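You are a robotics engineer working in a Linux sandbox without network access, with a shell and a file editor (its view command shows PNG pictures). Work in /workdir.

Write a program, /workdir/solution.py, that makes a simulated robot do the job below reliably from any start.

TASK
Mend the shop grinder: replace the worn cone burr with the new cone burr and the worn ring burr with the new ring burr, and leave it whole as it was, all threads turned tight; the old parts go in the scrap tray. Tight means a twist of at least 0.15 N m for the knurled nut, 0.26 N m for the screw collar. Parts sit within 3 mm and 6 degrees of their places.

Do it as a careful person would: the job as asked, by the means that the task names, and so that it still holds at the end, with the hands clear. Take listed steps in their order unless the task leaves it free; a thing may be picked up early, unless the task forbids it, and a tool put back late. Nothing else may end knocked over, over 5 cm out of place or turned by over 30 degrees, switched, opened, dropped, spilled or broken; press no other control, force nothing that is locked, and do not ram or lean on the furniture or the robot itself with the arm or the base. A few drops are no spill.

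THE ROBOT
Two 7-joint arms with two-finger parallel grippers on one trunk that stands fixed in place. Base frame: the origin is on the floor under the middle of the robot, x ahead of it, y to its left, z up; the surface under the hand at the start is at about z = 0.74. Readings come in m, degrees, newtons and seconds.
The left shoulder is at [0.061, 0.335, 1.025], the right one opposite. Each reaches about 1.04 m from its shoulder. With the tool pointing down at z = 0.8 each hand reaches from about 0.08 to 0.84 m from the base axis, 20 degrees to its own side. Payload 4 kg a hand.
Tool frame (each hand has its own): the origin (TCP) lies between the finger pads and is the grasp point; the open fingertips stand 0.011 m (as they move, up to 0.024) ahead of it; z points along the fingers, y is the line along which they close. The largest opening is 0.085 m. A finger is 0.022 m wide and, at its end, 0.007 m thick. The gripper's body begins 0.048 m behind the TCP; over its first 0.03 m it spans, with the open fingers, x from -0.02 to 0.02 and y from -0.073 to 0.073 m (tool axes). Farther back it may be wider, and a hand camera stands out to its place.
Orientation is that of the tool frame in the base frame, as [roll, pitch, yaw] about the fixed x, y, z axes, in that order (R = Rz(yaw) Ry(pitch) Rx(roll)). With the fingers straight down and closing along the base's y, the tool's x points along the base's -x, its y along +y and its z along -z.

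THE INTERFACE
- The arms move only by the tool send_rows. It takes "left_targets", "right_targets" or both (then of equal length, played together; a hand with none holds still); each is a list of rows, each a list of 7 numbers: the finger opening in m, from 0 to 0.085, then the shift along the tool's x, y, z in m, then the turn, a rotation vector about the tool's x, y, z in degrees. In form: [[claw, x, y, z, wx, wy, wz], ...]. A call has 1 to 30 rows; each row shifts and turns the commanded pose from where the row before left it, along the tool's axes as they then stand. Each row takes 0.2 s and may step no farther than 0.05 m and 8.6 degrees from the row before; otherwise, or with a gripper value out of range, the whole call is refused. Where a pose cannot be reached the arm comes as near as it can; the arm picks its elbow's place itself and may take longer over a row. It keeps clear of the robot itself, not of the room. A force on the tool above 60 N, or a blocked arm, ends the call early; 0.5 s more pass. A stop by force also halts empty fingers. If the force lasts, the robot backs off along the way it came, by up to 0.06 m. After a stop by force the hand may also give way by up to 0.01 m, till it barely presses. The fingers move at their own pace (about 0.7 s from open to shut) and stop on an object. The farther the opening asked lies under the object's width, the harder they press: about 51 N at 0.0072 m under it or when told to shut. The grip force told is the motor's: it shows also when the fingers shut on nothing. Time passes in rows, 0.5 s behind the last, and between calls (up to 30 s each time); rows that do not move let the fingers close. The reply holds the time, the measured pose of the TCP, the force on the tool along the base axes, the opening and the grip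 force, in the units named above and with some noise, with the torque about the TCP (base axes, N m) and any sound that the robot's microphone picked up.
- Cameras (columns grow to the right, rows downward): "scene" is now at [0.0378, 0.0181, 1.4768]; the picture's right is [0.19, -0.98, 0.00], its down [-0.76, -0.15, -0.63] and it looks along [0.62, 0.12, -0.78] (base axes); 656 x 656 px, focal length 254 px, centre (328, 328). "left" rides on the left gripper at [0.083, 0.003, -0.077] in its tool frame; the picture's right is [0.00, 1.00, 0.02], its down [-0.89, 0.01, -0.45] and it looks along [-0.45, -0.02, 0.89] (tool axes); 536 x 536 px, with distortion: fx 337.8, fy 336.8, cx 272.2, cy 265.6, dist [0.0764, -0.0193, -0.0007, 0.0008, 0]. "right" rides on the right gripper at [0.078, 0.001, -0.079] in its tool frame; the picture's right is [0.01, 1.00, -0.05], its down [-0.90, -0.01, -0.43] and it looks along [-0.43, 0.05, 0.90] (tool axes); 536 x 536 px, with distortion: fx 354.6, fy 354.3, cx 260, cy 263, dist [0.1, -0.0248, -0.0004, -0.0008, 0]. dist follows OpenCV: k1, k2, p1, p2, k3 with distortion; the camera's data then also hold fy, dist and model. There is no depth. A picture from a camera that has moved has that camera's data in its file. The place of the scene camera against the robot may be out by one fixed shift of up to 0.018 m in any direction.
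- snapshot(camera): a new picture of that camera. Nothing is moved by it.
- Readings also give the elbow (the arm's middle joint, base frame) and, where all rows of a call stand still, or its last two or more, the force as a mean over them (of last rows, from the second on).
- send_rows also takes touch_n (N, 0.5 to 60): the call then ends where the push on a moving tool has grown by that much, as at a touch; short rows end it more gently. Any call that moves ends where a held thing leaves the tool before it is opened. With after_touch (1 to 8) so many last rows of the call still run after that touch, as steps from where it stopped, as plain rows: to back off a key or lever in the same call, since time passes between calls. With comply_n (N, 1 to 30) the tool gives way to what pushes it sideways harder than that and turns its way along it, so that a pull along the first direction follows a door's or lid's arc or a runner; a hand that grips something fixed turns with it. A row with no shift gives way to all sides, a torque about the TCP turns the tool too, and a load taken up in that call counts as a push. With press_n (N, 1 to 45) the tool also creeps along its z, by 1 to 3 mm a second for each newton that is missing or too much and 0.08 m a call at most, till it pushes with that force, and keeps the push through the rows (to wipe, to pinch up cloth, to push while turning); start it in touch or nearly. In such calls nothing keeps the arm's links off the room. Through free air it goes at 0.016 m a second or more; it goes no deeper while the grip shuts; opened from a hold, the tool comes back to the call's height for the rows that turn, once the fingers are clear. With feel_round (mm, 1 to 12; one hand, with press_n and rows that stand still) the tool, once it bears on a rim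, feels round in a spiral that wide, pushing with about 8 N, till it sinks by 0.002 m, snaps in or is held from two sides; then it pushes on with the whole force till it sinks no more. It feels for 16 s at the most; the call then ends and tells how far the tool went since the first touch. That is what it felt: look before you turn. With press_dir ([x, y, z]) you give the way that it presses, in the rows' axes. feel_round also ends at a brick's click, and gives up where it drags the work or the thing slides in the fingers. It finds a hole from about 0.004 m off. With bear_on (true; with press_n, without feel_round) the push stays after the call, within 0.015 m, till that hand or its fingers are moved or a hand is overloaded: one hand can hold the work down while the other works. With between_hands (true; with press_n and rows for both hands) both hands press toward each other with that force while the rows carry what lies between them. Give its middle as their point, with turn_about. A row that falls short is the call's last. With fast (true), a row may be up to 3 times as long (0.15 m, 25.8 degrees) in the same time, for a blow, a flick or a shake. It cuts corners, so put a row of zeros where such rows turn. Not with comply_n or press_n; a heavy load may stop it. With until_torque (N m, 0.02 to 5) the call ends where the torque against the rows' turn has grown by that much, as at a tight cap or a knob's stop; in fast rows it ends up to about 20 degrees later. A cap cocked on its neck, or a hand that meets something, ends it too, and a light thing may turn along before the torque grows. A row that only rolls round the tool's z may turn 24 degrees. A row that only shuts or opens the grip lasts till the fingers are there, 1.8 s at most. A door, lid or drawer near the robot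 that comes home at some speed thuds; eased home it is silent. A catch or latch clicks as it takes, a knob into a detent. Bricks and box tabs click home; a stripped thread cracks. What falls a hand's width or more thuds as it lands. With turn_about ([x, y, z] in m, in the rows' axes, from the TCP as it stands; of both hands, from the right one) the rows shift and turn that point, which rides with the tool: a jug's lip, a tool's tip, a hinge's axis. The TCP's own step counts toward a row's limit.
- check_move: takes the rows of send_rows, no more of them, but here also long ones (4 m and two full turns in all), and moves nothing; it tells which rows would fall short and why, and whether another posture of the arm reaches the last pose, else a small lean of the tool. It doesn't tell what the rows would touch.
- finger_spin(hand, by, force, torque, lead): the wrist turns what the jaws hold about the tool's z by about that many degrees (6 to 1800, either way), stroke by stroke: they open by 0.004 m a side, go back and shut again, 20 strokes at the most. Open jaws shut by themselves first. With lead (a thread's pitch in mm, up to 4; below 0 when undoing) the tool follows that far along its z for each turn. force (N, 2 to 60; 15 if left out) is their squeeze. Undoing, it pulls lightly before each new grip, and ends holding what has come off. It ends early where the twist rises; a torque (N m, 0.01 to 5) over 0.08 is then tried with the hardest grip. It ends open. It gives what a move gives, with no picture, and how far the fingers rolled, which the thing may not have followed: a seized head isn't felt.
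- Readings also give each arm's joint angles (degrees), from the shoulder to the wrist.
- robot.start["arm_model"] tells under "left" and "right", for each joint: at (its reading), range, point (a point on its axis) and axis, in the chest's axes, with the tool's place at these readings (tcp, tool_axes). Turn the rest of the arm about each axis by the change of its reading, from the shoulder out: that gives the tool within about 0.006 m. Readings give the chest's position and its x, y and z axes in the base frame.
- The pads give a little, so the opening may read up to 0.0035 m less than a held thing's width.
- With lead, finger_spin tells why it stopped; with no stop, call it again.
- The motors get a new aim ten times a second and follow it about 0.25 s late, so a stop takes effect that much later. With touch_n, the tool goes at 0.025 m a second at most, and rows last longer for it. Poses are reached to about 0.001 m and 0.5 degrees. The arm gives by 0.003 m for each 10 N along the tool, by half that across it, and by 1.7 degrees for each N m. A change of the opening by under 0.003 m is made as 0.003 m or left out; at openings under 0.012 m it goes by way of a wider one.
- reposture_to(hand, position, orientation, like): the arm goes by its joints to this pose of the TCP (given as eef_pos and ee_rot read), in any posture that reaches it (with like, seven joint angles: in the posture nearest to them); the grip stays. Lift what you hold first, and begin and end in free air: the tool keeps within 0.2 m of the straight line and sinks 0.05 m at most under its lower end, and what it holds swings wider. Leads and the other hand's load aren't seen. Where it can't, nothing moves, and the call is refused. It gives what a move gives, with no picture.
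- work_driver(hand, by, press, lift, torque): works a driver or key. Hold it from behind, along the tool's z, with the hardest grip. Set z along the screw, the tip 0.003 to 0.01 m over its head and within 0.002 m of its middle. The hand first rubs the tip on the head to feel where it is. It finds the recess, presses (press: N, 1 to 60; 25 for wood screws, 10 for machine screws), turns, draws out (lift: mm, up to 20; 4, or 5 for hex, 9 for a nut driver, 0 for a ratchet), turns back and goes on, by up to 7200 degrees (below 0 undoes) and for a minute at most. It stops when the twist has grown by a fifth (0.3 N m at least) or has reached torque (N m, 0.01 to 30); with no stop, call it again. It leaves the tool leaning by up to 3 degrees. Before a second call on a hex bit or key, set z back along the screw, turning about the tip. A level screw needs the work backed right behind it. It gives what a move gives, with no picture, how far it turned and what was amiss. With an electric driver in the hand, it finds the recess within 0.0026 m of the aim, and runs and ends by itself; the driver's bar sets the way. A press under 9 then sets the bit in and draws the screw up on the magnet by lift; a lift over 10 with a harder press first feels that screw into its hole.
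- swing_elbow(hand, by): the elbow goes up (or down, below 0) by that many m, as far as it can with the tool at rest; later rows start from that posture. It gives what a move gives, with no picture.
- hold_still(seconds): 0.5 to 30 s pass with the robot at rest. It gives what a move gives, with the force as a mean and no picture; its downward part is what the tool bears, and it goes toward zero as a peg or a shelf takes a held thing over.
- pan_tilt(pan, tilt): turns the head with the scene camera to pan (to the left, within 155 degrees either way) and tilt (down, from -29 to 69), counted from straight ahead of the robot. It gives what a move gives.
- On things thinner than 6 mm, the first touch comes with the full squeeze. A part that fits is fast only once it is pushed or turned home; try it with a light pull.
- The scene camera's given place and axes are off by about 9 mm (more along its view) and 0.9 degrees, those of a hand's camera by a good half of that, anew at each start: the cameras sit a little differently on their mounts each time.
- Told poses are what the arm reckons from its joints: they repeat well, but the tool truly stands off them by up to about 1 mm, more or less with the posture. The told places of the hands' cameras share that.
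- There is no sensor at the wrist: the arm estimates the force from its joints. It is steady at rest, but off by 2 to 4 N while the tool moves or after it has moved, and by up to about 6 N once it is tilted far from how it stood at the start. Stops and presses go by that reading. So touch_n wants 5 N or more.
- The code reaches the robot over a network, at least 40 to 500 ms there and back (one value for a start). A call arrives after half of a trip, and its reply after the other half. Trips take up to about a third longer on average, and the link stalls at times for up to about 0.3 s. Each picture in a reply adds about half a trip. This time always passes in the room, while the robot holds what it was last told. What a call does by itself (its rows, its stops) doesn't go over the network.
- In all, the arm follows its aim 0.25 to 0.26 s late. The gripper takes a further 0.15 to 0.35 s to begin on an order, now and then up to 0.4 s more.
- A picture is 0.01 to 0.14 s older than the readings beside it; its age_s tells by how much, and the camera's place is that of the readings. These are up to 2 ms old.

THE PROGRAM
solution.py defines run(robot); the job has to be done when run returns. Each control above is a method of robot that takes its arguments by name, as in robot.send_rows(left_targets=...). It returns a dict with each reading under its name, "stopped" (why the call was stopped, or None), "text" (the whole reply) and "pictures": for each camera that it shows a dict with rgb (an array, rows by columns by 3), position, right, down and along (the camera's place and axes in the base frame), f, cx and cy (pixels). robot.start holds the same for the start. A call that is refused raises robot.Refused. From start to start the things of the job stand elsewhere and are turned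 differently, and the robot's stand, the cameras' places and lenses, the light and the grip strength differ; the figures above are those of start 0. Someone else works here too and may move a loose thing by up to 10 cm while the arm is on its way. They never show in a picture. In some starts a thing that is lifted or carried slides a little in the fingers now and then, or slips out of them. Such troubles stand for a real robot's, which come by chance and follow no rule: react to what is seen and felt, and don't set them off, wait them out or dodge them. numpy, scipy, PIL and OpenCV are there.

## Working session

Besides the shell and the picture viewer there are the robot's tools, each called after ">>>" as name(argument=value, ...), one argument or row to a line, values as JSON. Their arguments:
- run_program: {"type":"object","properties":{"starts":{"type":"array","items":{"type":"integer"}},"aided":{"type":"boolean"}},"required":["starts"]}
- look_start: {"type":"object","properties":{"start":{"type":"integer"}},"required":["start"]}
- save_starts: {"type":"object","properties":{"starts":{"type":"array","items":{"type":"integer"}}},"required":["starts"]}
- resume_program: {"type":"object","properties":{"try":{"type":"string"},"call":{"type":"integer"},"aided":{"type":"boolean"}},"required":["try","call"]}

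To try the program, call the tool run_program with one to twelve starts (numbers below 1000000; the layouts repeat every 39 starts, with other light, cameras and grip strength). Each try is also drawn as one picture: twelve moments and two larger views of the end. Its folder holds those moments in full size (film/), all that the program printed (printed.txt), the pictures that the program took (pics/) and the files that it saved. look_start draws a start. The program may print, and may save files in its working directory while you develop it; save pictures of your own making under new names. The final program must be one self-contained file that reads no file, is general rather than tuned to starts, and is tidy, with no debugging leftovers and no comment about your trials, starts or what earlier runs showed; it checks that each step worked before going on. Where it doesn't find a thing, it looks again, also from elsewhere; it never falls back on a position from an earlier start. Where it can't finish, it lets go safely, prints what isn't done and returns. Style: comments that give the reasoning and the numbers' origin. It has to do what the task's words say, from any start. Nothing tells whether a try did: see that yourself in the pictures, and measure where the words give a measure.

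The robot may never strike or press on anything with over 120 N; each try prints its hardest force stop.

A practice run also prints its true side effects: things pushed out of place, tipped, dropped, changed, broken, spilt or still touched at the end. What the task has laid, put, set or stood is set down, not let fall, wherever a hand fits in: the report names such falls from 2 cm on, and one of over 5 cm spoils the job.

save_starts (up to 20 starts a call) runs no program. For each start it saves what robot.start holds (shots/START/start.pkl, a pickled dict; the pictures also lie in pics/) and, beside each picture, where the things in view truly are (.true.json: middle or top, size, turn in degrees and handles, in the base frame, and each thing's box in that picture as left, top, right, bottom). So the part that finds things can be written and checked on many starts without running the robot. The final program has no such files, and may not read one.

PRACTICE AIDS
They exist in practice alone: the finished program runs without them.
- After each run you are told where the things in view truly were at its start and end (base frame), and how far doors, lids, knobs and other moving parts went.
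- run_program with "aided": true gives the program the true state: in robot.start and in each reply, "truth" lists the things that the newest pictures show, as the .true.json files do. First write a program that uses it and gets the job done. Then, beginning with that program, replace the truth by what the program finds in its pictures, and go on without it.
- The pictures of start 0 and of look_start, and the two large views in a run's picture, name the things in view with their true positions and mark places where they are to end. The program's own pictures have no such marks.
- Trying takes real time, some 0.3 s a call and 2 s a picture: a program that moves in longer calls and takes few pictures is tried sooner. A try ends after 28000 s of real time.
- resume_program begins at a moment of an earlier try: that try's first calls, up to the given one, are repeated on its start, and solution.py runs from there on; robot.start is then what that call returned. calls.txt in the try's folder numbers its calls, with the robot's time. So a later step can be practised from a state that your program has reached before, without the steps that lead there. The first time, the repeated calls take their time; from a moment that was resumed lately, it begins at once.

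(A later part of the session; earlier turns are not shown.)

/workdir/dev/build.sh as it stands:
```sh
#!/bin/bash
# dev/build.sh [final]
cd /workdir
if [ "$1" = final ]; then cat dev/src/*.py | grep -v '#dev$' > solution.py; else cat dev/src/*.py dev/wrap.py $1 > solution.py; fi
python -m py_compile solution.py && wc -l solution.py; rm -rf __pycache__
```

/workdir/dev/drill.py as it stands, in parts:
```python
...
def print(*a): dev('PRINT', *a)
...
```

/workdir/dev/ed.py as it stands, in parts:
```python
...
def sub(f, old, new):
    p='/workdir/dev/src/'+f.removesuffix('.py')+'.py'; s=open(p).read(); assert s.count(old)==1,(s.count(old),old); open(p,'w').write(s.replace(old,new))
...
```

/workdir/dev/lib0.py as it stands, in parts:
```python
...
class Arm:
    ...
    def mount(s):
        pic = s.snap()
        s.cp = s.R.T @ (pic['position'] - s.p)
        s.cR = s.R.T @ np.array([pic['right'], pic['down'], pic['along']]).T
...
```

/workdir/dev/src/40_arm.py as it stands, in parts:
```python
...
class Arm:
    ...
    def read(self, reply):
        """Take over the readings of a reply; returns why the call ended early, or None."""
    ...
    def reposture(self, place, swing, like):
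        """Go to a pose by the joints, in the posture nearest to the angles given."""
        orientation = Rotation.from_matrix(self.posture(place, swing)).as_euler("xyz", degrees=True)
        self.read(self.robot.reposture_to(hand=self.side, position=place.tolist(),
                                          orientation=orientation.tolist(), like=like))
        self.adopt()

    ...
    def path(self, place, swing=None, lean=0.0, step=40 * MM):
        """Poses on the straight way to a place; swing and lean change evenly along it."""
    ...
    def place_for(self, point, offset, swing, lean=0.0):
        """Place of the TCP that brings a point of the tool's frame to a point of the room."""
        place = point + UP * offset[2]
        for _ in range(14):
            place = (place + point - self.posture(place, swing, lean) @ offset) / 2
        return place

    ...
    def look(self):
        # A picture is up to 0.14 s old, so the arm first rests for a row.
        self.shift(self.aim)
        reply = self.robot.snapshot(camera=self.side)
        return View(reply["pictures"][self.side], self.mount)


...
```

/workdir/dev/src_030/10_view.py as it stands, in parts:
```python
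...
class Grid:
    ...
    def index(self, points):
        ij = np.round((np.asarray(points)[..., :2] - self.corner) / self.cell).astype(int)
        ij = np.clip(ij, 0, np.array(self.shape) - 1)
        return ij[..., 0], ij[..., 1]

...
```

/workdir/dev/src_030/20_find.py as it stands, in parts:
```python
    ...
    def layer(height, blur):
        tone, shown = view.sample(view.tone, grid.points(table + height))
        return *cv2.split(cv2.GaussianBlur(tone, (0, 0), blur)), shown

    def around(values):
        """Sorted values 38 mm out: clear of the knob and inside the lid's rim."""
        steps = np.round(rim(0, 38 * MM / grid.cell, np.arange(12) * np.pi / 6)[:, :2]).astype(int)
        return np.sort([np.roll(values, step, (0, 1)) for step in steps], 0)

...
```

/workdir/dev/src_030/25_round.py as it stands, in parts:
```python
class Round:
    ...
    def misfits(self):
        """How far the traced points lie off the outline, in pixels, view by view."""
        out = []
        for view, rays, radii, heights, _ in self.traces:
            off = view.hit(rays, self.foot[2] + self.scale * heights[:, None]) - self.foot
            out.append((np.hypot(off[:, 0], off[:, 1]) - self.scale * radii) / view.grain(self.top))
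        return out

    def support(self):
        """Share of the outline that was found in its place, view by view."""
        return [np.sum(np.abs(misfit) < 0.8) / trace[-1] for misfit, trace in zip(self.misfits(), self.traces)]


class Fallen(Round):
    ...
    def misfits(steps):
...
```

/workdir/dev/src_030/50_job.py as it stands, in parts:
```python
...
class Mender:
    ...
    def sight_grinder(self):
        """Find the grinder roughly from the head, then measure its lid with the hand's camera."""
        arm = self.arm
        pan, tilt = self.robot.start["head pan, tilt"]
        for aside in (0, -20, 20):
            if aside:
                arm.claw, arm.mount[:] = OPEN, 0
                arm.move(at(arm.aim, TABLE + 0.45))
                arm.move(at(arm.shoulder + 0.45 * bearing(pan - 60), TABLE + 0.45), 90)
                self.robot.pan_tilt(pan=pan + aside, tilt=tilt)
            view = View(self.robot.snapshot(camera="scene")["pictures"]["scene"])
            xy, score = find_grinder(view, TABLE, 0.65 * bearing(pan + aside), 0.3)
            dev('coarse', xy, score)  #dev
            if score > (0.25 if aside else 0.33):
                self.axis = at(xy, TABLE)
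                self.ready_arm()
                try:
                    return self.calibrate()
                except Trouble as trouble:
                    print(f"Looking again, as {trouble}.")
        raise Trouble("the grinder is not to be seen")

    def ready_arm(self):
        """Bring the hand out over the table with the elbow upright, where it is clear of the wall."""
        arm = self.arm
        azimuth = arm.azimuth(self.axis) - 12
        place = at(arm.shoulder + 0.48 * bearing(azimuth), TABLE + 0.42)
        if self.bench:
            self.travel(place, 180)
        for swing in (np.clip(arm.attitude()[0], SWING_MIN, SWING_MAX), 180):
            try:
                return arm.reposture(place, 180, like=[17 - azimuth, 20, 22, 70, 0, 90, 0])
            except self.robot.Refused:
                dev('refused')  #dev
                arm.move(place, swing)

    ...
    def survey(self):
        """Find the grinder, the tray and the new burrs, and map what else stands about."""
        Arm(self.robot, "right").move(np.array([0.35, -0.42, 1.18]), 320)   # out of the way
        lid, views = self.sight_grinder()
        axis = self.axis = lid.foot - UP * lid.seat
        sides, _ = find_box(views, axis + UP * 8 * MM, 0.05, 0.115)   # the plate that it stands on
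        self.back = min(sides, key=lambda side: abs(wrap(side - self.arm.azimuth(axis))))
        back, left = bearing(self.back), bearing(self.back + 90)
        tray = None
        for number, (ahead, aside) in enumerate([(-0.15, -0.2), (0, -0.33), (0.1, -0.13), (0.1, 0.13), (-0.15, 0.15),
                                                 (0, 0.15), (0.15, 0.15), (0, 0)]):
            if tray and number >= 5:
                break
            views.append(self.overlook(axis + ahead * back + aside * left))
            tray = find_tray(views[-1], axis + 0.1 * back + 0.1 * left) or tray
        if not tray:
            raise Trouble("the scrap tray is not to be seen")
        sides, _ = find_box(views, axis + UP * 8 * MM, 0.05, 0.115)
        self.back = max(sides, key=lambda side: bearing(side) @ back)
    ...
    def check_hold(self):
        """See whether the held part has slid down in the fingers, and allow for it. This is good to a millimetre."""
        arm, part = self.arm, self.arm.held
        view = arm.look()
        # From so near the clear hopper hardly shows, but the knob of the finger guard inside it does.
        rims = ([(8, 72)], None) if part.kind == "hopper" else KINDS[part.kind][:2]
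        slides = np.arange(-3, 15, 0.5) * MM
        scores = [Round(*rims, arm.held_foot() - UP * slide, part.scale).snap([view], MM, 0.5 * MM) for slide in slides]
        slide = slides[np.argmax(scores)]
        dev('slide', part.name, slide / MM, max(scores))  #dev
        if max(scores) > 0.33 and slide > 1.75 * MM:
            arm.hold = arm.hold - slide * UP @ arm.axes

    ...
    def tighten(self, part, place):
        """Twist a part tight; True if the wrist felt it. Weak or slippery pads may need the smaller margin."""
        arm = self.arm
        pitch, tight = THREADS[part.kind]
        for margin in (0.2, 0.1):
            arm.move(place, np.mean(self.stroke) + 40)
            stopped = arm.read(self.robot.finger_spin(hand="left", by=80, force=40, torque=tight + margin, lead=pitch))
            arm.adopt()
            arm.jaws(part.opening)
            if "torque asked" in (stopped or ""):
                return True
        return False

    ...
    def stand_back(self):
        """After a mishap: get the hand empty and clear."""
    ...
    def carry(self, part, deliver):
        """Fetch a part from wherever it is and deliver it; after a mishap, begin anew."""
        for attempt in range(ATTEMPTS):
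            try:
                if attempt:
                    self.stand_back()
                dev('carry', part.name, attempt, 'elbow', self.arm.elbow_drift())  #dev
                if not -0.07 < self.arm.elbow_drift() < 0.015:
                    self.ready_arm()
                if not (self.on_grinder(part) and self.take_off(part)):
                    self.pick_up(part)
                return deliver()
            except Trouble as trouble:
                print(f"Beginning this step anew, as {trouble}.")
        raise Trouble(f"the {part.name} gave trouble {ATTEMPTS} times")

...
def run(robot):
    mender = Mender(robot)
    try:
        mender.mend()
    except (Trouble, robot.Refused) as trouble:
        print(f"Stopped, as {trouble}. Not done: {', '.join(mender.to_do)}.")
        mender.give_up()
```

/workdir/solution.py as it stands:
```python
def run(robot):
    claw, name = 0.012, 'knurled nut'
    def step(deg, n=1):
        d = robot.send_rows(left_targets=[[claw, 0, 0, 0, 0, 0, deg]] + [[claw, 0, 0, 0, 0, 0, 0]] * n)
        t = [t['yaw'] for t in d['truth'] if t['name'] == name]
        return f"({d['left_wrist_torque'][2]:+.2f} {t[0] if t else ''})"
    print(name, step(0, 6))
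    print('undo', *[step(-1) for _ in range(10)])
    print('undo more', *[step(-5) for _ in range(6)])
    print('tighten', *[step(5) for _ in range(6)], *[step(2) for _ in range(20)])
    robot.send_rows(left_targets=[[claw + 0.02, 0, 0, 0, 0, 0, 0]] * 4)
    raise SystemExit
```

```bash
cd /workdir
cat dev/src/10_view.py dev/src/20_find.py dev/src/25_round.py
```

```text
from copy import copy
from itertools import product

import cv2
import numpy as np
from scipy import ndimage
from scipy.optimize import least_squares
from scipy.spatial.transform import Rotation

MM = 0.001
UP = np.array([0.0, 0.0, 1.0])


def at(xy, z):
    return np.array([xy[0], xy[1], z], float)


def bearing(degrees):
    """Level unit vector that points this many degrees left of the base's x."""
    return np.array([np.cos(np.radians(degrees)), np.sin(np.radians(degrees)), 0.0])


def wrap(degrees, period=360.0):
    return (degrees + period / 2) % period - period / 2


def turn(vector):
    """Rotation matrix of a rotation vector in degrees."""
    return Rotation.from_rotvec(vector, degrees=True).as_matrix()


def rim(centre, radius, angles):
    """Points of a level circle."""
    return centre + np.multiply.outer(radius, np.stack([np.cos(angles), np.sin(angles), 0 * angles], -1))


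class Grid:
    """Square cells on a level plane; the first index runs along x, the second along y."""

    def __init__(self, centre, half, cell):
        self.centre, self.cell = centre, cell
        n = np.round(np.broadcast_to(half, 2) / cell).astype(int)
        self.corner = np.asarray(centre[:2]) - n * cell
        self.shape = tuple(2 * n + 1)
        self.xy = self.corner + cell * np.stack(np.indices(self.shape), -1)

    def widened(self, cells):
        return Grid(self.centre, (np.array(self.shape) // 2 + cells) * self.cell, self.cell)

    def points(self, z):
        return np.dstack([self.xy, np.full(self.shape, z)])

    def index(self, points):
        ij = np.round((np.asarray(points)[..., :2] - self.corner) / self.cell).astype(int)
        ij = np.clip(ij, 0, np.array(self.shape) - 1)
        return ij[..., 0], ij[..., 1]

    def distances(self, point):
        return np.linalg.norm(self.xy - point[:2], axis=-1)

    def best(self, score):
        ij = np.unravel_index(np.argmax(score), self.shape)
        return self.xy[ij], score[ij]


class View:
    """A picture with its camera.

    `mount` is how far the camera truly sits from its told place: a shift (m) and a turn (degrees)
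    in its own axes. All views of one camera share the array, so a calibration corrects them all.
    """

    def __init__(self, picture, mount=np.zeros(6)):
        self.told_place = np.asarray(picture["position"], float)
        self.told_axes = np.array([picture["right"], picture["down"], picture["along"]], float).T
        self.focal = np.array([picture["f"], picture.get("fy", picture["f"])], float)
        self.middle = np.array([picture["cx"], picture["cy"]], float)
        self.dist = np.asarray(picture.get("dist", np.zeros(5)), float)
        self.mount = mount
        self.smooth = cv2.GaussianBlur(np.asarray(picture["rgb"], np.float32), (0, 0), 0.7)
        # Differences of the colours' logarithm do not depend on exposure or colour cast.
        self.tone = np.log(self.smooth + 12)

    @property
    def place(self):
        return self.told_place + self.told_axes @ self.mount[:3]

    @property
    def axes(self):
        return self.told_axes @ turn(self.mount[3:])

    def project(self, points):
        """Pixels of points; those behind the camera or far outside its lens land off the picture."""
        q = (np.asarray(points) - self.place) @ self.axes
        depth = np.maximum(q[..., 2], 1e-3)
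        x, y = q[..., 0] / depth, q[..., 1] / depth
        r2 = x * x + y * y
        k1, k2, p1, p2, k3 = self.dist
        gain = 1 + r2 * (k1 + r2 * (k2 + r2 * k3))
        u = x * gain + 2 * p1 * x * y + p2 * (r2 + 2 * x * x)
        v = y * gain + 2 * p2 * x * y + p1 * (r2 + 2 * y * y)
        pixels = np.stack([u, v], -1) * self.focal + self.middle
        return np.where((r2 < 3)[..., None], pixels, -99.0)

    def rays(self, pixels):
        """Directions of pixels in the camera's own axes."""
        lens = np.array([[self.focal[0], 0, self.middle[0]], [0, self.focal[1], self.middle[1]], [0, 0, 1]])
        flat = cv2.undistortPoints(np.asarray(pixels, float).reshape(-1, 1, 2), lens, self.dist)[:, 0]
        return np.column_stack([flat, np.ones(len(flat))])

    def hit(self, rays, z):
        """Where rays meet the level plane at height z."""
        place, rays = self.place, rays @ self.axes.T
        return place + rays * ((z - place[2]) / rays[:, 2:])

    def grain(self, point):
        """Size of a pixel at a point."""
        return np.linalg.norm(point - self.place) / self.focal[0]

    def sample(self, image, points):
        """Values of an image of this view at a 2-d array of points, and which of them it shows."""
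        pixels = self.project(points).astype(np.float32)
        shown = np.all((pixels > 1) & (pixels < np.array(image.shape[1::-1]) - 2), -1)
        return cv2.remap(image, pixels, None, cv2.INTER_LINEAR, borderMode=cv2.BORDER_REPLICATE), shown

    def edges(self, grid, z):
        """Edges on a level plane, as complex numbers of length up to 1 with twice the edge's angle.

        Doubling the angle makes light-to-dark and dark-to-light alike. Each edge counts against the
        strongest one beside it; steps of under 3 % a pixel are grain and soft shadow.
        """
        pixel = self.grain(at(grid.centre, z)) / grid.cell
        tone, shown = self.sample(self.tone, grid.points(z))
        dx, dy = np.gradient(tone, axis=(0, 1))
        power = ndimage.maximum_filter((dx ** 2 + dy ** 2).mean(-1), 2 * int(pixel + 1) + 1)
        doubled = ((dx + 1j * dy) ** 2).mean(-1)
        return shown * doubled / np.sqrt((power + (0.03 / max(pixel, 1)) ** 2) * (np.abs(doubled) + 1e-9))


TRAY_HEIGHT = 30 * MM


def find_grinder(view, table, centre, half):
    """Where the grinder's colours stack up: a tan knob amid a dark disc, high over a green body."""
    grid = Grid(centre, half, 3 * MM)

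    def layer(height, blur):
        tone, shown = view.sample(view.tone, grid.points(table + height))
        return *cv2.split(cv2.GaussianBlur(tone, (0, 0), blur)), shown

    def around(values):
        """Sorted values 38 mm out: clear of the knob and inside the lid's rim."""
        steps = np.round(rim(0, 38 * MM / grid.cell, np.arange(12) * np.pi / 6)[:, :2]).astype(int)
        return np.sort([np.roll(values, step, (0, 1)) for step in steps], 0)

    red, green, blue, shown = layer(270 * MM, 1.2)
    lid_red, lid_green, lid_blue, _ = layer(256 * MM, 1.2)
    body_red, body_green, _, _ = layer(90 * MM, 2)
    score = np.minimum.reduce([2 * ndimage.maximum_filter(body_green - body_red, 21) - 2 * around(lid_green - lid_red)[6],
                               red - around(lid_red)[-3],
                               red - blue - around(lid_red - lid_blue)[-3],
                               2 * (green - blue - around(lid_green - lid_blue)[-3]),
                               3 * (red - green - around(lid_red - lid_green)[-3])])
    return grid.best(np.where(shown, score, -1))


def find_box(views, centre, nearest, farthest):
    """A level rectangle around a point: the bearings of its four sides and how far off they lie."""
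    grid = Grid(centre, 1.5 * farthest, farthest / 80)
    edges = sum(view.edges(grid, centre[2]) for view in views)
    bearings = np.arange(0, 360, 0.5)
    offsets = np.arange(nearest, farthest, grid.cell)
    along = np.linspace(-nearest, nearest, 31)[:, None]
    lines = np.array([(edges[grid.index(centre + offsets[:, None, None] * bearing(side) + along * bearing(side + 90))]
                       * np.exp(-2j * np.radians(side))).real.mean(1) for side in bearings])
    fit = ndimage.gaussian_filter1d(lines.max(1).reshape(4, -1).sum(0), 4, mode="wrap")
    sides = np.argmax(fit) + len(fit) * np.arange(4)
    return bearings[sides], offsets[lines[sides].argmax(1)]


def find_tray(view, centre):
    """Middle, lengthwise direction and half size of the red tray if the view shows all of it, else None."""
    grid = Grid(centre, 0.3, 2 * MM)
    tone, shown = view.sample(view.tone, grid.points(centre[2] + TRAY_HEIGHT))
    redness = cv2.GaussianBlur(tone[..., 0] - tone[..., 1], (0, 0), 1)
    red = shown & (redness > 0.45 + np.median(view.tone[..., 0] - view.tone[..., 1]))
    inside = ndimage.binary_erosion(shown, iterations=2)
    red = ndimage.binary_opening(ndimage.binary_fill_holes(red), iterations=3)
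    for contour in cv2.findContours(np.uint8(red), cv2.RETR_EXTERNAL, cv2.CHAIN_APPROX_NONE)[0]:
        cells = contour[:, 0, ::-1]
        middle, size, angle = cv2.minAreaRect(np.float32(cells))
        short, long = np.sort(size) * grid.cell
        filled = cv2.contourArea(contour) > 0.88 * size[0] * size[1]
        if filled and inside[tuple(cells.T)].all() and 0.09 < short < 0.135 and 0.125 < long < 0.18:
            return (at(grid.corner + grid.cell * np.array(middle), centre[2]),
                    bearing(angle + 90 * np.argmax(size)), np.array([long, short]) / 2)
    return None


class Round:
    """An upright round part, known by its level rims.

    `rims` are (radius, height over the foot) in mm at scale 1; `bore` is the radius of a hole in
    the top. Of the rims only the stretches that bound the part in a picture are used.
    """

    face = "foot"   # what it rests on

    def __init__(self, rims, bore=None, foot=None, scale=1.0):
        self.rims, self.bore = np.array(rims) * MM, bore and bore * MM
        self.foot, self.scale = foot, scale
        self.yaw, self.traces = 0.0, []

    @property
    def top(self):
        return self.foot + UP * self.scale * self.rims[:, 1].max()

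    def outline(self, view):
        """Radius, height and angles of each stretch of rim that should show as an edge."""
        angles = np.arange(72) * np.pi / 36
        eye = (view.place - self.foot) / self.scale
        stretches = [(self.bore, self.rims[:, 1].max(), angles[::2])] if self.bore else []
        for radius, height in self.rims:
            points = rim(UP * height, radius, angles)
            clear = np.ones(len(angles), bool)
            for other, level in self.rims[self.rims[:, 1] != height]:
                crossing = points + (eye - points) * (level - height) / (eye[2] - height)
                clear &= np.hypot(crossing[:, 0], crossing[:, 1]) > other
            if clear.any():
                stretches.append((radius, height, angles[clear]))
        return stretches

    def contour(self, view):
        """The same in metres: the height of each stretch, its points about the axis, and which way they face."""
        return [(height * self.scale, rim(0, radius * self.scale, angles), angles)
                for radius, height, angles in self.outline(view)]

    def match(self, view, grid):
        """For each cell, the share of the outline that has an edge along it if the part stands there."""
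        total, count = np.zeros(grid.shape), 0
        for height, points, angles in self.contour(view):
            cells = np.round(points[:, :2] / grid.cell).astype(int)
            reach = np.abs(cells).max() + 1
            doubled = view.edges(grid.widened(reach), self.foot[2] + height)
            for (i, j), angle in zip(cells + reach, angles):
                total += (doubled[i:i + grid.shape[0], j:j + grid.shape[1]] * complex(np.exp(-2j * angle))).real
            count += len(angles)
        return total / count

    def snap(self, views, half, cell=MM):
        """Shift sideways to where the views match best; returns how well they do."""
        grid = Grid(self.foot, half, cell)
        xy, score = grid.best(np.mean([self.match(view, grid) for view in views], 0))
        self.foot = at(xy, self.foot[2])
        return score

    def likeness(self, view, half):
        """The best match of this outline in any size: how good it is, and a Round of that size and place."""
        guesses = [Round(self.rims / MM, None, self.foot, scale) for scale in np.arange(0.85, 1.3, 0.02)]
        scores = [guess.snap([view], half) for guess in guesses]
        return max(scores), guesses[np.argmax(scores)]

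    def trace(self, views, band):
        """Collect the strongest edge within `band` of each point of the outline."""
        self.traces = []
        for view in views:
            radii, heights, angles = np.concatenate(
                [np.broadcast_arrays(*stretch) for stretch in self.outline(view)], axis=1)
            grain = view.grain(self.top)
            offsets = np.arange(-1, 1.001, 0.02) * max(band, 2 * grain)
            outward = rim(0, 1, angles)[:, None]
            points = self.foot + self.scale * (outward * radii[:, None, None] + UP * heights[:, None, None])
            points = points + outward * offsets[:, None]
            inner, shown = view.sample(view.smooth, points - outward * grain * 0.7)
            outer, _ = view.sample(view.smooth, points + outward * grain * 0.7)
            step = ndimage.gaussian_filter1d(np.linalg.norm(outer - inner, axis=-1), 0.4 * grain / np.diff(offsets)[0])
            peak = step.argmax(1)
            good = shown.all(1) & (peak > 3) & (peak < len(offsets) - 4) & (step.max(1) > 6)
            if good.any():
                rays = view.rays(view.project(points[good, peak[good]]))
                self.traces.append((view, rays, radii[good], heights[good], len(good)))

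    def misfits(self):
        """How far the traced points lie off the outline, in pixels, view by view."""
        out = []
        for view, rays, radii, heights, _ in self.traces:
            off = view.hit(rays, self.foot[2] + self.scale * heights[:, None]) - self.foot
            out.append((np.hypot(off[:, 0], off[:, 1]) - self.scale * radii) / view.grain(self.top))
        return out

    def support(self):
        """Share of the outline that was found in its place, view by view."""
        return [np.sum(np.abs(misfit) < 0.8) / trace[-1] for misfit, trace in zip(self.misfits(), self.traces)]


class Fallen(Round):
    """A round part on its side or its top; `foot` is the point of the ground under its middle.

    `rims` are its whole profile and `bores` the radii of the holes in its foot and its top. Its top
    is tilted by `tilt` degrees toward the bearing `yaw`.
    """

    def __init__(self, rims, bores, tilt, yaw, foot, scale):
        super().__init__(rims, None, foot, scale)
        self.bores, self.yaw = np.array(bores) * MM, yaw
        self.face = "top" if tilt > 135 else "side"
        self.axes = turn(UP * yaw) @ turn([0, tilt, 0])

    def contour(self, view):
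        """Its silhouette and the bore that faces the camera, cast on the level plane through its middle."""
        length, dot = self.rims[-1, 1], self.rims[0, 0] / 50

        def circle(radius, height):
            return self.scale * rim(UP * (height - length / 2), radius, np.arange(36) * np.pi / 18) @ self.axes.T

        def border(*bodies):
            mask = np.zeros((300, 300), np.uint8)
            for points in bodies:
                cast = view.hit((middle + points - view.place) @ view.axes, middle[2]) - middle
                cv2.fillConvexPoly(mask, cv2.convexHull(np.int32(cast[:, :2] / dot + 150.5)), 1)
            line = cv2.findContours(mask, cv2.RETR_EXTERNAL, cv2.CHAIN_APPROX_NONE)[0][0][::5, 0]
            along = np.roll(line, 1, 0) - np.roll(line, -1, 0)
            return middle[2] - self.foot[2], (line - 150) * dot, np.arctan2(along[:, 0], -along[:, 1])

        circles = np.array([circle(*values) for values in self.rims])
        middle = self.foot - UP * circles[..., 2].min()
        lines = [border(*np.hstack([circles[:-1], circles[1:]]))]
        facing = (view.place - middle) @ self.axes[:, 2] / np.linalg.norm(view.place - middle)
        if abs(facing) > 0.25 and self.bores.any():
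            lines.append(border(circle(self.bores[int(facing > 0)], length * (facing > 0))))
        return lines

    def match(self, view, grid):
        """The silhouette changes with the line of sight, so a wide grid is done tile by tile."""
        def tile(xy):
            there = copy(self)
            there.foot = at(xy, self.foot[2])
            return there.match(view, Grid(there.foot, 30 * grid.cell, grid.cell))

        if max(grid.shape) <= 61:
            return super().match(view, grid)
        tiles = Grid(grid.centre, np.array(grid.shape) * grid.cell / 2, 61 * grid.cell)
        score = np.block([[tile(xy) for xy in row] for row in tiles.xy])
        i, j = (np.array(score.shape) - grid.shape) // 2
        return score[i:i + grid.shape[0], j:j + grid.shape[1]]


def adjust(parts, views, bands, height_doubt, scale_doubt, mount=None):
    """Fit the parts' places and sizes to their edges in the views, and with them the camera's mount."""
    begin = np.concatenate([[*part.foot, part.scale] for part in parts])
    doubt = np.tile([0.02, 0.02, height_doubt, scale_doubt], len(parts))
    steps = np.zeros(len(begin))
    if mount is not None:
        # The task puts the hand cameras about 5 mm (more along the view) and half a degree off.
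        begin, doubt = np.append(begin, np.zeros(6)), np.append(doubt, [4 * MM, 4 * MM, 10 * MM, 0.5, 0.5, 0.5])
        steps = np.append(steps, mount / doubt[-6:])

    def misfits(steps):
        values = begin + steps * doubt
        for index, part in enumerate(parts):
            part.foot, part.scale = values[4 * index:4 * index + 3], values[4 * index + 3]
        if mount is not None:
            mount[:] = values[-6:]
        off = np.concatenate([[0.0]] + [misfit for part in parts for misfit in part.misfits()])
        # Stray edges are let go of smoothly; neighbouring points err alike, so they count for less.
        return np.append(off / np.sqrt(1 + (off / 0.7) ** 2), steps)

    for band in bands:
        for part in parts if band else []:
            part.trace(views, band)
        steps = least_squares(misfits, steps, diff_step=None, max_nfev=25).x
        misfits(steps)
```

```bash
cd /workdir && cat dev/src/30_bench.py
```

```text
TALLEST = 0.3   # over the table: the grinder, the leaflets and bottles all end below this


def disc(size):
    return cv2.getStructuringElement(cv2.MORPH_ELLIPSE, (size, size))


def bare_ground(view, axis):
    """Masks of the pixels that show the bare table, and the table or its mat; `axis` is the grinder's foot."""
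    light = view.tone.mean(-1)
    tint = cv2.GaussianBlur(view.tone - light[..., None], (0, 0), 1.8)
    slope = cv2.GaussianBlur(np.hypot(*np.gradient(cv2.GaussianBlur(light, (0, 0), 0.8))), (0, 0), 1.0)
    rays = view.rays(np.dstack(np.indices(light.shape)[::-1]))

    def from_axis(height):
        return np.linalg.norm((view.hit(rays, axis[2] + height) - axis)[:, :2], axis=1).reshape(light.shape)

    # The lid is as grey and even as the table. The table is what is so all around the grinder,
    # and lighter than the fingers.
    slope[from_axis(0.255) < 0.065] = 1
    near = (from_axis(0) < 0.26) & (slope < 0.02) & (np.linalg.norm(tint, axis=-1) < 0.3)
    if near.sum() < 3000:
        return np.zeros((2, *light.shape), bool)
    near &= light > np.percentile(light[near], 80) - 0.4
    tint, light = tint - np.median(tint[near], 0), light - np.median(light[near])
    even = (slope < np.clip(3.2 * np.median(slope[near]), 0.011, 0.022)) & (light < 0.3)
    grey = even & (light > -0.5) & (np.linalg.norm(tint, axis=-1) < 0.09)
    green = even & (light > -0.95) & (np.linalg.norm(tint - [-0.05, 0.065, -0.015], axis=-1) < 0.06)

    # Of a glass little shows but the thin dark line of its rim, so all below such a line is left out.
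    lines = (cv2.morphologyEx(light, cv2.MORPH_BLACKHAT, disc(7)) > 0.25) & (cv2.dilate(np.uint8(grey), disc(13)) > 0)
    lines = rays[wide_patches(lines, 60).ravel()]
    glass = np.zeros(light.shape, np.uint8)
    for top in view.hit(lines, axis[2] + 0.1):
        ends = view.project([top, at(top, axis[2])]).astype(int)
        cv2.line(glass, ends[0].tolist(), ends[1].tolist(), 1)

    table, mat = (cv2.morphologyEx(np.uint8(mask > glass), cv2.MORPH_OPEN, disc(11)) for mask in (grey, green))
    table = ndimage.binary_propagation(near & wide_patches(table, 9000), mask=table)
    return table, table | wide_patches(mat, 2500)


def wide_patches(mask, area):
    labels, _ = ndimage.label(mask, np.ones((3, 3)))
    return (labels > 0) & (np.bincount(labels.ravel()) > area)[labels]


def carve(views, grid, axis):
    """Greatest height that things can have over each cell: wherever a view sees the ground, its ray is free."""
    heights = np.full(grid.shape, TALLEST)
    on_table = np.zeros(grid.shape, bool)
    for view in views:
        table, ground = np.uint8(bare_ground(view, axis))
        on_table |= np.logical_and(*view.sample(table, grid.points(axis[2])))
        for level in np.arange(0, TALLEST, 0.01):
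            free = np.logical_and(*view.sample(ground, grid.points(axis[2] + level)))
            heights[free] = np.minimum(heights[free], level)
    return heights, on_table


class Bench:
    """What stands on the table: a map of heights for all that stays put, and the parts as cylinders."""

    def __init__(self, views, axis, back, tray, parts):
        self.views, self.axis, self.parts = views, axis, parts
        self.grid = Grid(axis + [0.02, -0.05, 0], [0.38, 0.48], 4 * MM)
        self.heights, self.bare = carve(views, self.grid, axis)
        ahead, aside = self.offsets(axis, back)
        # Beyond the table stand walls, except in front of it. Its legs are as grey as its top, but slim.
        top = ndimage.binary_opening(self.bare, disc(11))
        self.left_edge = np.percentile(aside[top], 99.8)
        self.inland = ahead - np.percentile(ahead[top], 1)
        self.heights[self.inland < 0.015] = 0
        # Carving overrates the things that are known better: the burrs, the tray, and the grinder's
        # plate with its tabs, its spout, body and shaft.
        for part in parts:
            self.heights[self.grid.distances(part.foot) < part.radius + 0.014] = 0
        self.heights[self.under(tray, 0.014)] = 0
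        self.heights[(np.abs(ahead + 0.02) < 0.1) & (np.abs(aside) < 0.095)] = 0
        self.heights[(np.abs(ahead + 0.02) < 0.085) & (np.abs(aside) < 0.07)] = 0.012
        self.heights[(np.abs(ahead + 0.05) < 0.055) & (np.abs(aside) < 0.016)] = 0.115
        self.heights[self.grid.distances(axis) < 0.058] = 0.125
        self.heights[self.grid.distances(axis) < 0.008] = 0.172
        self.set_tray(tray)

    def offsets(self, middle, direction):
        return np.moveaxis((self.grid.points(0) - middle) @ np.transpose([direction, np.cross(UP, direction)]), -1, 0)

    def under(self, tray, margin=0.0):
        middle, direction, (length, width) = tray
        along, across = np.abs(self.offsets(middle, direction))
        return (along < length + margin) & (across < width + margin)

    def is_new(self, shape, score):
        """Whether a shape is on the table, where nothing matched it about as well when the map was made.

        Among other things a faint match comes about by chance, so there only a clear one counts.
        """
        cell, near = self.grid.index(shape.foot), Grid(shape.foot, 3 * MM, 1.5 * MM)
        return (self.inland[cell] > 0 and (self.heights[cell] < 0.01 or score > 0.5)
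                and sum(shape.match(view, near).max() > 0.8 * score for view in self.views) < 2)

    def in_tray(self, part):
        return self.under(self.tray, -part.radius / 2)[self.grid.index(part.foot)]

    def set_tray(self, tray):
        self.tray = tray
        heights = np.where(self.under(tray) & ~self.under(tray, -5 * MM), TRAY_HEIGHT, self.heights)
        levels = np.arange(0, TALLEST + 0.1, self.grid.cell)
        self.room = ndimage.distance_transform_edt(heights[..., None] <= levels, self.grid.cell)

    def gap(self, balls, but=None):
        """Least distance from some balls (x, y, z, radius) to anything on the table but one part."""
        points = balls[:, :3]
        levels = np.clip(np.round((points[:, 2] - self.axis[2]) / self.grid.cell), 0, self.room.shape[2] - 1)
        gaps = self.room[(*self.grid.index(points), levels.astype(int))]
        for part in self.parts:
            if part is not but:
                off = points - part.foot
                beyond = [np.hypot(off[:, 0], off[:, 1]) - part.radius, off[:, 2] - part.height]
                gaps = np.minimum(gaps, np.hypot(*np.maximum(beyond, 0)))
        return (gaps - balls[:, 3]).min()

    def spots(self, part, shoulder):
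        """Bare places for a part, the best first: near the grinder, back from the edge, with room for the hand.

        An upright hand gets 0.69 m from the shoulder; nearer than 0.38 m the elbow starts to wander.
        """
        bare = self.bare & ~self.under(self.tray)
        slack = [ndimage.distance_transform_edt(bare, self.grid.cell) - part.radius - 0.02,
                 self.room[..., int(0.1 / self.grid.cell)] - 0.09,
                 2 * (0.685 - self.grid.distances(shoulder)), (self.grid.distances(shoulder) - 0.38) / 4]
        for other in self.parts:
            if other is not part:
                between = self.grid.distances(other.foot) - part.radius - other.radius
                slack += [between - 0.03, (between - 0.025 - 0.6 * max(part.height, other.height)) / 3]
        score = (20 * np.minimum(np.min(slack, 0), 0) + 2 * np.minimum(self.inland - 0.11, 0)
                 - self.grid.distances(self.axis))
        worst = score.max() - 0.3
        while score.max() > worst:
            xy, _ = self.grid.best(score)
            score[self.grid.distances(xy) < 0.02] = -np.inf
            yield at(xy, self.axis[2])
```

```bash
cd /workdir && cp -r dev/src dev/src_032 && cat dev/ed.py && dev/build.sh final && cp solution.py /tmp/before.py && awk 'length>120 {print FILENAME": "FNR": "length}' solution.py && cat > dev/lint.py <<'EOF'
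import ast, sys, collections
src = open(sys.argv[1]).read(); tree = ast.parse(src)
loads = collections.Counter(); attrs = collections.Counter()
for n in ast.walk(tree):
    if isinstance(n, ast.Name) and isinstance(n.ctx, ast.Load): loads[n.id] += 1
    if isinstance(n, ast.Attribute) and isinstance(n.ctx, ast.Load): attrs[n.attr] += 1
defined = set(dir(__builtins__))
for n in tree.body:
    names = []
    if isinstance(n, (ast.FunctionDef, ast.ClassDef)): names = [n.name]
    elif isinstance(n, ast.Assign): names = [m.id for t in n.targets for m in ast.walk(t) if isinstance(m, ast.Name)]
    elif isinstance(n, (ast.Import, ast.ImportFrom)): names = [a.asname or a.name for a in n.names]
    defined |= set(names)
    for x in names:
        if not loads[x] and x != 'run': print('unused global', x)
    if isinstance(n, ast.ClassDef):
        for m in n.body:
            if isinstance(m, ast.FunctionDef) and not attrs[m.name] and not m.name.startswith('__'): print('unused method', n.name, m.name)
for n in ast.walk(tree):
    if isinstance(n, ast.Attribute) and isinstance(n.ctx, ast.Store) and not attrs[n.attr]: print('unused attr', n.attr, n.lineno)
    if isinstance(n, ast.FunctionDef):
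        st = {m.id for m in ast.walk(n) if isinstance(m, ast.Name) and isinstance(m.ctx, ast.Store)} | {a.arg for m in ast.walk(n) if isinstance(m, ast.arguments) for a in m.args + [x for x in (m.vararg, m.kwarg) if x]} | {m.name for m in ast.walk(n) if isinstance(m, ast.FunctionDef) and m is not n}
        ld = {m.id for m in ast.walk(n) if isinstance(m, ast.Name) and isinstance(m.ctx, ast.Load)}
        defined |= st
        for x in st - ld - {'_', 'self'}: print('unused local', n.name, x)
for x in loads:
    if x not in defined: print('undefined', x)
EOF
python dev/lint.py solution.py; grep -n -i -E "\b(start|trial|try|tries|run|runs|earlier|tested)\b" solution.py | grep -E '#|"""'
```

```text
import re
def sub(f, old, new):
    p='/workdir/dev/src/'+f.removesuffix('.py')+'.py'; s=open(p).read(); assert s.count(old)==1,(s.count(old),old); open(p,'w').write(s.replace(old,new))
def method(f, name, new):
    """replace a def (top level or method) by new text"""
    p='/workdir/dev/src/'+f.removesuffix('.py')+'.py'; s=open(p).read()
    m=re.search(r'^( *)def '+name+r'\(',s,re.M); assert m,name
    ind=m.group(1); e=re.compile(r'\n+(?= {0,%d}\S)|\n*\Z'%len(ind)).search(s,m.end())
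    open(p,'w').write(s[:m.start()]+new.strip('\n')+s[e.start():])
1555 solution.py
solution.py: 159: 122
unused method Round support
unused local set_down part
undefined trouble
38:    """Square cells on a level plane; the first index runs along x, the second along y."""
1227:            # The elbow runs up to 12 cm ahead of a wrist that goes sideways.
1441:        """Run the held part down its thread and, once it sits as low as before, tighten it."""
```

```bash
cd /workdir && cat > /tmp/e.py <<'EOF'
import sys; sys.path.insert(0, 'dev')
from ed import *
sub('10_view', 'from copy import copy\n', '''"""Mend the shop grinder: change its cone burr and its ring burr.

The grinder is a stack on one upright axis. Lid, hopper, screw collar, ring burr, knurled nut, spacer
and cone burr come off in that order and go back in the reverse order. The worn burrs go into the
scrap tray; the other parts wait on bare places of the table.

All parts are round, so the hand camera finds and measures them by their rims. Heights come from
touches. Each step is checked by the jaws' width, a touch or a look, and begun anew if it has failed.

Lengths are in metres and angles in degrees. An outline's match runs from 0 to 1: a part in plain
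view gives 0.6 or more, and chance edges give up to about 0.3. The thresholds lie between these.
"""
from copy import copy
''')
sub('20_find', '''    red, green, blue, shown = layer(270 * MM, 1.2)
''', '''    # Each layer is the picture cast on the level of the knob, the lid and the body's middle.
    red, green, blue, shown = layer(270 * MM, 1.2)
''')
sub('20_find', '''    score = np.minimum.reduce([2 * ndimage.maximum_filter(body_green - body_red, 21) - 2 * around(lid_green - lid_red)[6],
''', '''    greenest = ndimage.maximum_filter(body_green - body_red, 21)
    # Every contrast has to be there; the factors bring them to about the same size.
    score = np.minimum.reduce([2 * greenest - 2 * around(lid_green - lid_red)[6],
''')
sub('20_find', '''        if filled and inside''', '''        # Its rim measures about 150 by 110 mm.
        if filled and inside''')
s = open('dev/src/25_round.py').read()
a = s.index('\n    def support(self):'); b = s.index('\n\nclass Fallen')
s = s[:a] + '    def support(self): return [np.mean(np.abs(m) < 0.8) for m in self.misfits()]  #dev\n' + s[b:]
open('dev/src/25_round.py', 'w').write(s)
sub('25_round', 'heights[good], len(good)))', 'heights[good]))')
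sub('25_round', 'for view, rays, radii, heights, _ in', 'for view, rays, radii, heights in')
sub('25_round', ' diff_step=None,', '')
sub('25_round', '''    """Fit the parts' places and sizes to their edges in the views, and with them the camera's mount."""''',
'''    """Fit the parts' places and sizes to their edges in the views, and with them the camera's mount.

    There is one pass for each band in which the edges are traced; a band of 0 keeps the traces at
    hand. The doubts tell how far height and size may be from their present values.
    """''')
sub('50_job', '''        arm, part = self.arm, self.arm.held
        place = arm.place_for(foot, arm.hold, swing, lean)
''', '''        arm = self.arm
        part = arm.held  #dev
        place = arm.place_for(foot, arm.hold, swing, lean)
''')
sub('50_job', '''            if score > (0.25 if aside else 0.33):''', '''            # A weak sighting may be the hand's fault; once that is out of the view, it is worth a closer look.
            if score > (0.25 if aside else 0.33):''')
sub('50_job', '''                return arm.reposture(''', '''                # These joint angles put the arm in the upright plane through shoulder and hand.
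                return arm.reposture(''')
sub('50_job', '''        tray = None
        for number''', '''        tray = None
        # The first five looks cover the table within reach; the others are only for a tray not yet seen.
        for number''')
sub('50_job', '''        """Twist a part tight; True if the wrist felt it. Weak or slippery pads may need the smaller margin."""''',
'''        """Twist a part tight; True if the wrist felt it.

        The margin covers the torque reading's noise of about 0.1 N m. The pads slip on the nut from
        about 0.5 N m on, so weak or slippery ones may need the smaller margin.
        """''')
sub('50_job', '''            self.stand_back()
        except Trouble:
            if arm.held:''', '''            self.stand_back()
        except (Trouble, self.robot.Refused):
            if arm.held:''')
sub('50_job', '''    except (Trouble, robot.Refused) as trouble:
''', '''    except (Trouble, robot.Refused, ValueError, IndexError) as trouble:
        # The last two come from the geometry, where the pictures give it nothing to work on.
''')
EOF
python /tmp/e.py && dev/build.sh final && python dev/lint.py solution.py; awk 'length>120 {print FNR": "length}' solution.py; diff /tmp/before.py solution.py | grep -v '^[<>] *#' | head -90; grep -n "dev\|versus\|dump\|truth\|open(" solution.py
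```

```text
1579 solution.py
undefined trouble
0a1,12
> """Mend the shop grinder: change its cone burr and its ring burr.
> 
> The grinder is a stack on one upright axis. Lid, hopper, screw collar, ring burr, knurled nut, spacer
> and cone burr come off in that order and go back in the reverse order. The worn burrs go into the
> scrap tray; the other parts wait on bare places of the table.
> 
> All parts are round, so the hand camera finds and measures them by their rims. Heights come from
> touches. Each step is checked by the jaws' width, a touch or a look, and begun anew if it has failed.
> 
> Lengths are in metres and angles in degrees. An outline's match runs from 0 to 1: a part in plain
> view gives 0.6 or more, and chance edges give up to about 0.3. The thresholds lie between these.
> """
155a168
159c172,174
<     score = np.minimum.reduce([2 * ndimage.maximum_filter(body_green - body_red, 21) - 2 * around(lid_green - lid_red)[6],
---
>     greenest = ndimage.maximum_filter(body_green - body_red, 21)
>     score = np.minimum.reduce([2 * greenest - 2 * around(lid_green - lid_red)[6],
193a209
281c297
<                 self.traces.append((view, rays, radii[good], heights[good], len(good)))
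---
>                 self.traces.append((view, rays, radii[good], heights[good]))
286c302
<         for view, rays, radii, heights, _ in self.traces:
---
>         for view, rays, radii, heights in self.traces:
291,294d306
<     def support(self):
<         """Share of the outline that was found in its place, view by view."""
<         return [np.sum(np.abs(misfit) < 0.8) / trace[-1] for misfit, trace in zip(self.misfits(), self.traces)]
< 
349c361,365
<     """Fit the parts' places and sizes to their edges in the views, and with them the camera's mount."""
---
>     """Fit the parts' places and sizes to their edges in the views, and with them the camera's mount.
> 
>     There is one pass for each band in which the edges are traced; a band of 0 keeps the traces at
>     hand. The doubts tell how far height and size may be from their present values.
>     """
371c387
<         steps = least_squares(misfits, steps, diff_step=None, max_nfev=25).x
---
>         steps = least_squares(misfits, steps, max_nfev=25).x
861a878
879a897
934a953
1260c1279
<         arm, part = self.arm, self.arm.held
---
>         arm = self.arm
1428c1447,1451
<         """Twist a part tight; True if the wrist felt it. Weak or slippery pads may need the smaller margin."""
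---
>         """Twist a part tight; True if the wrist felt it.
> 
>         The margin covers the torque reading's noise of about 0.1 N m. The pads slip on the nut from
>         about 0.5 N m on, so weak or slippery ones may need the smaller margin.
>         """
1541c1564
<         except Trouble:
---
>         except (Trouble, self.robot.Refused):
1553c1576,1577
<     except (Trouble, robot.Refused) as trouble:
---
>     except (Trouble, robot.Refused, ValueError, IndexError) as trouble:
```

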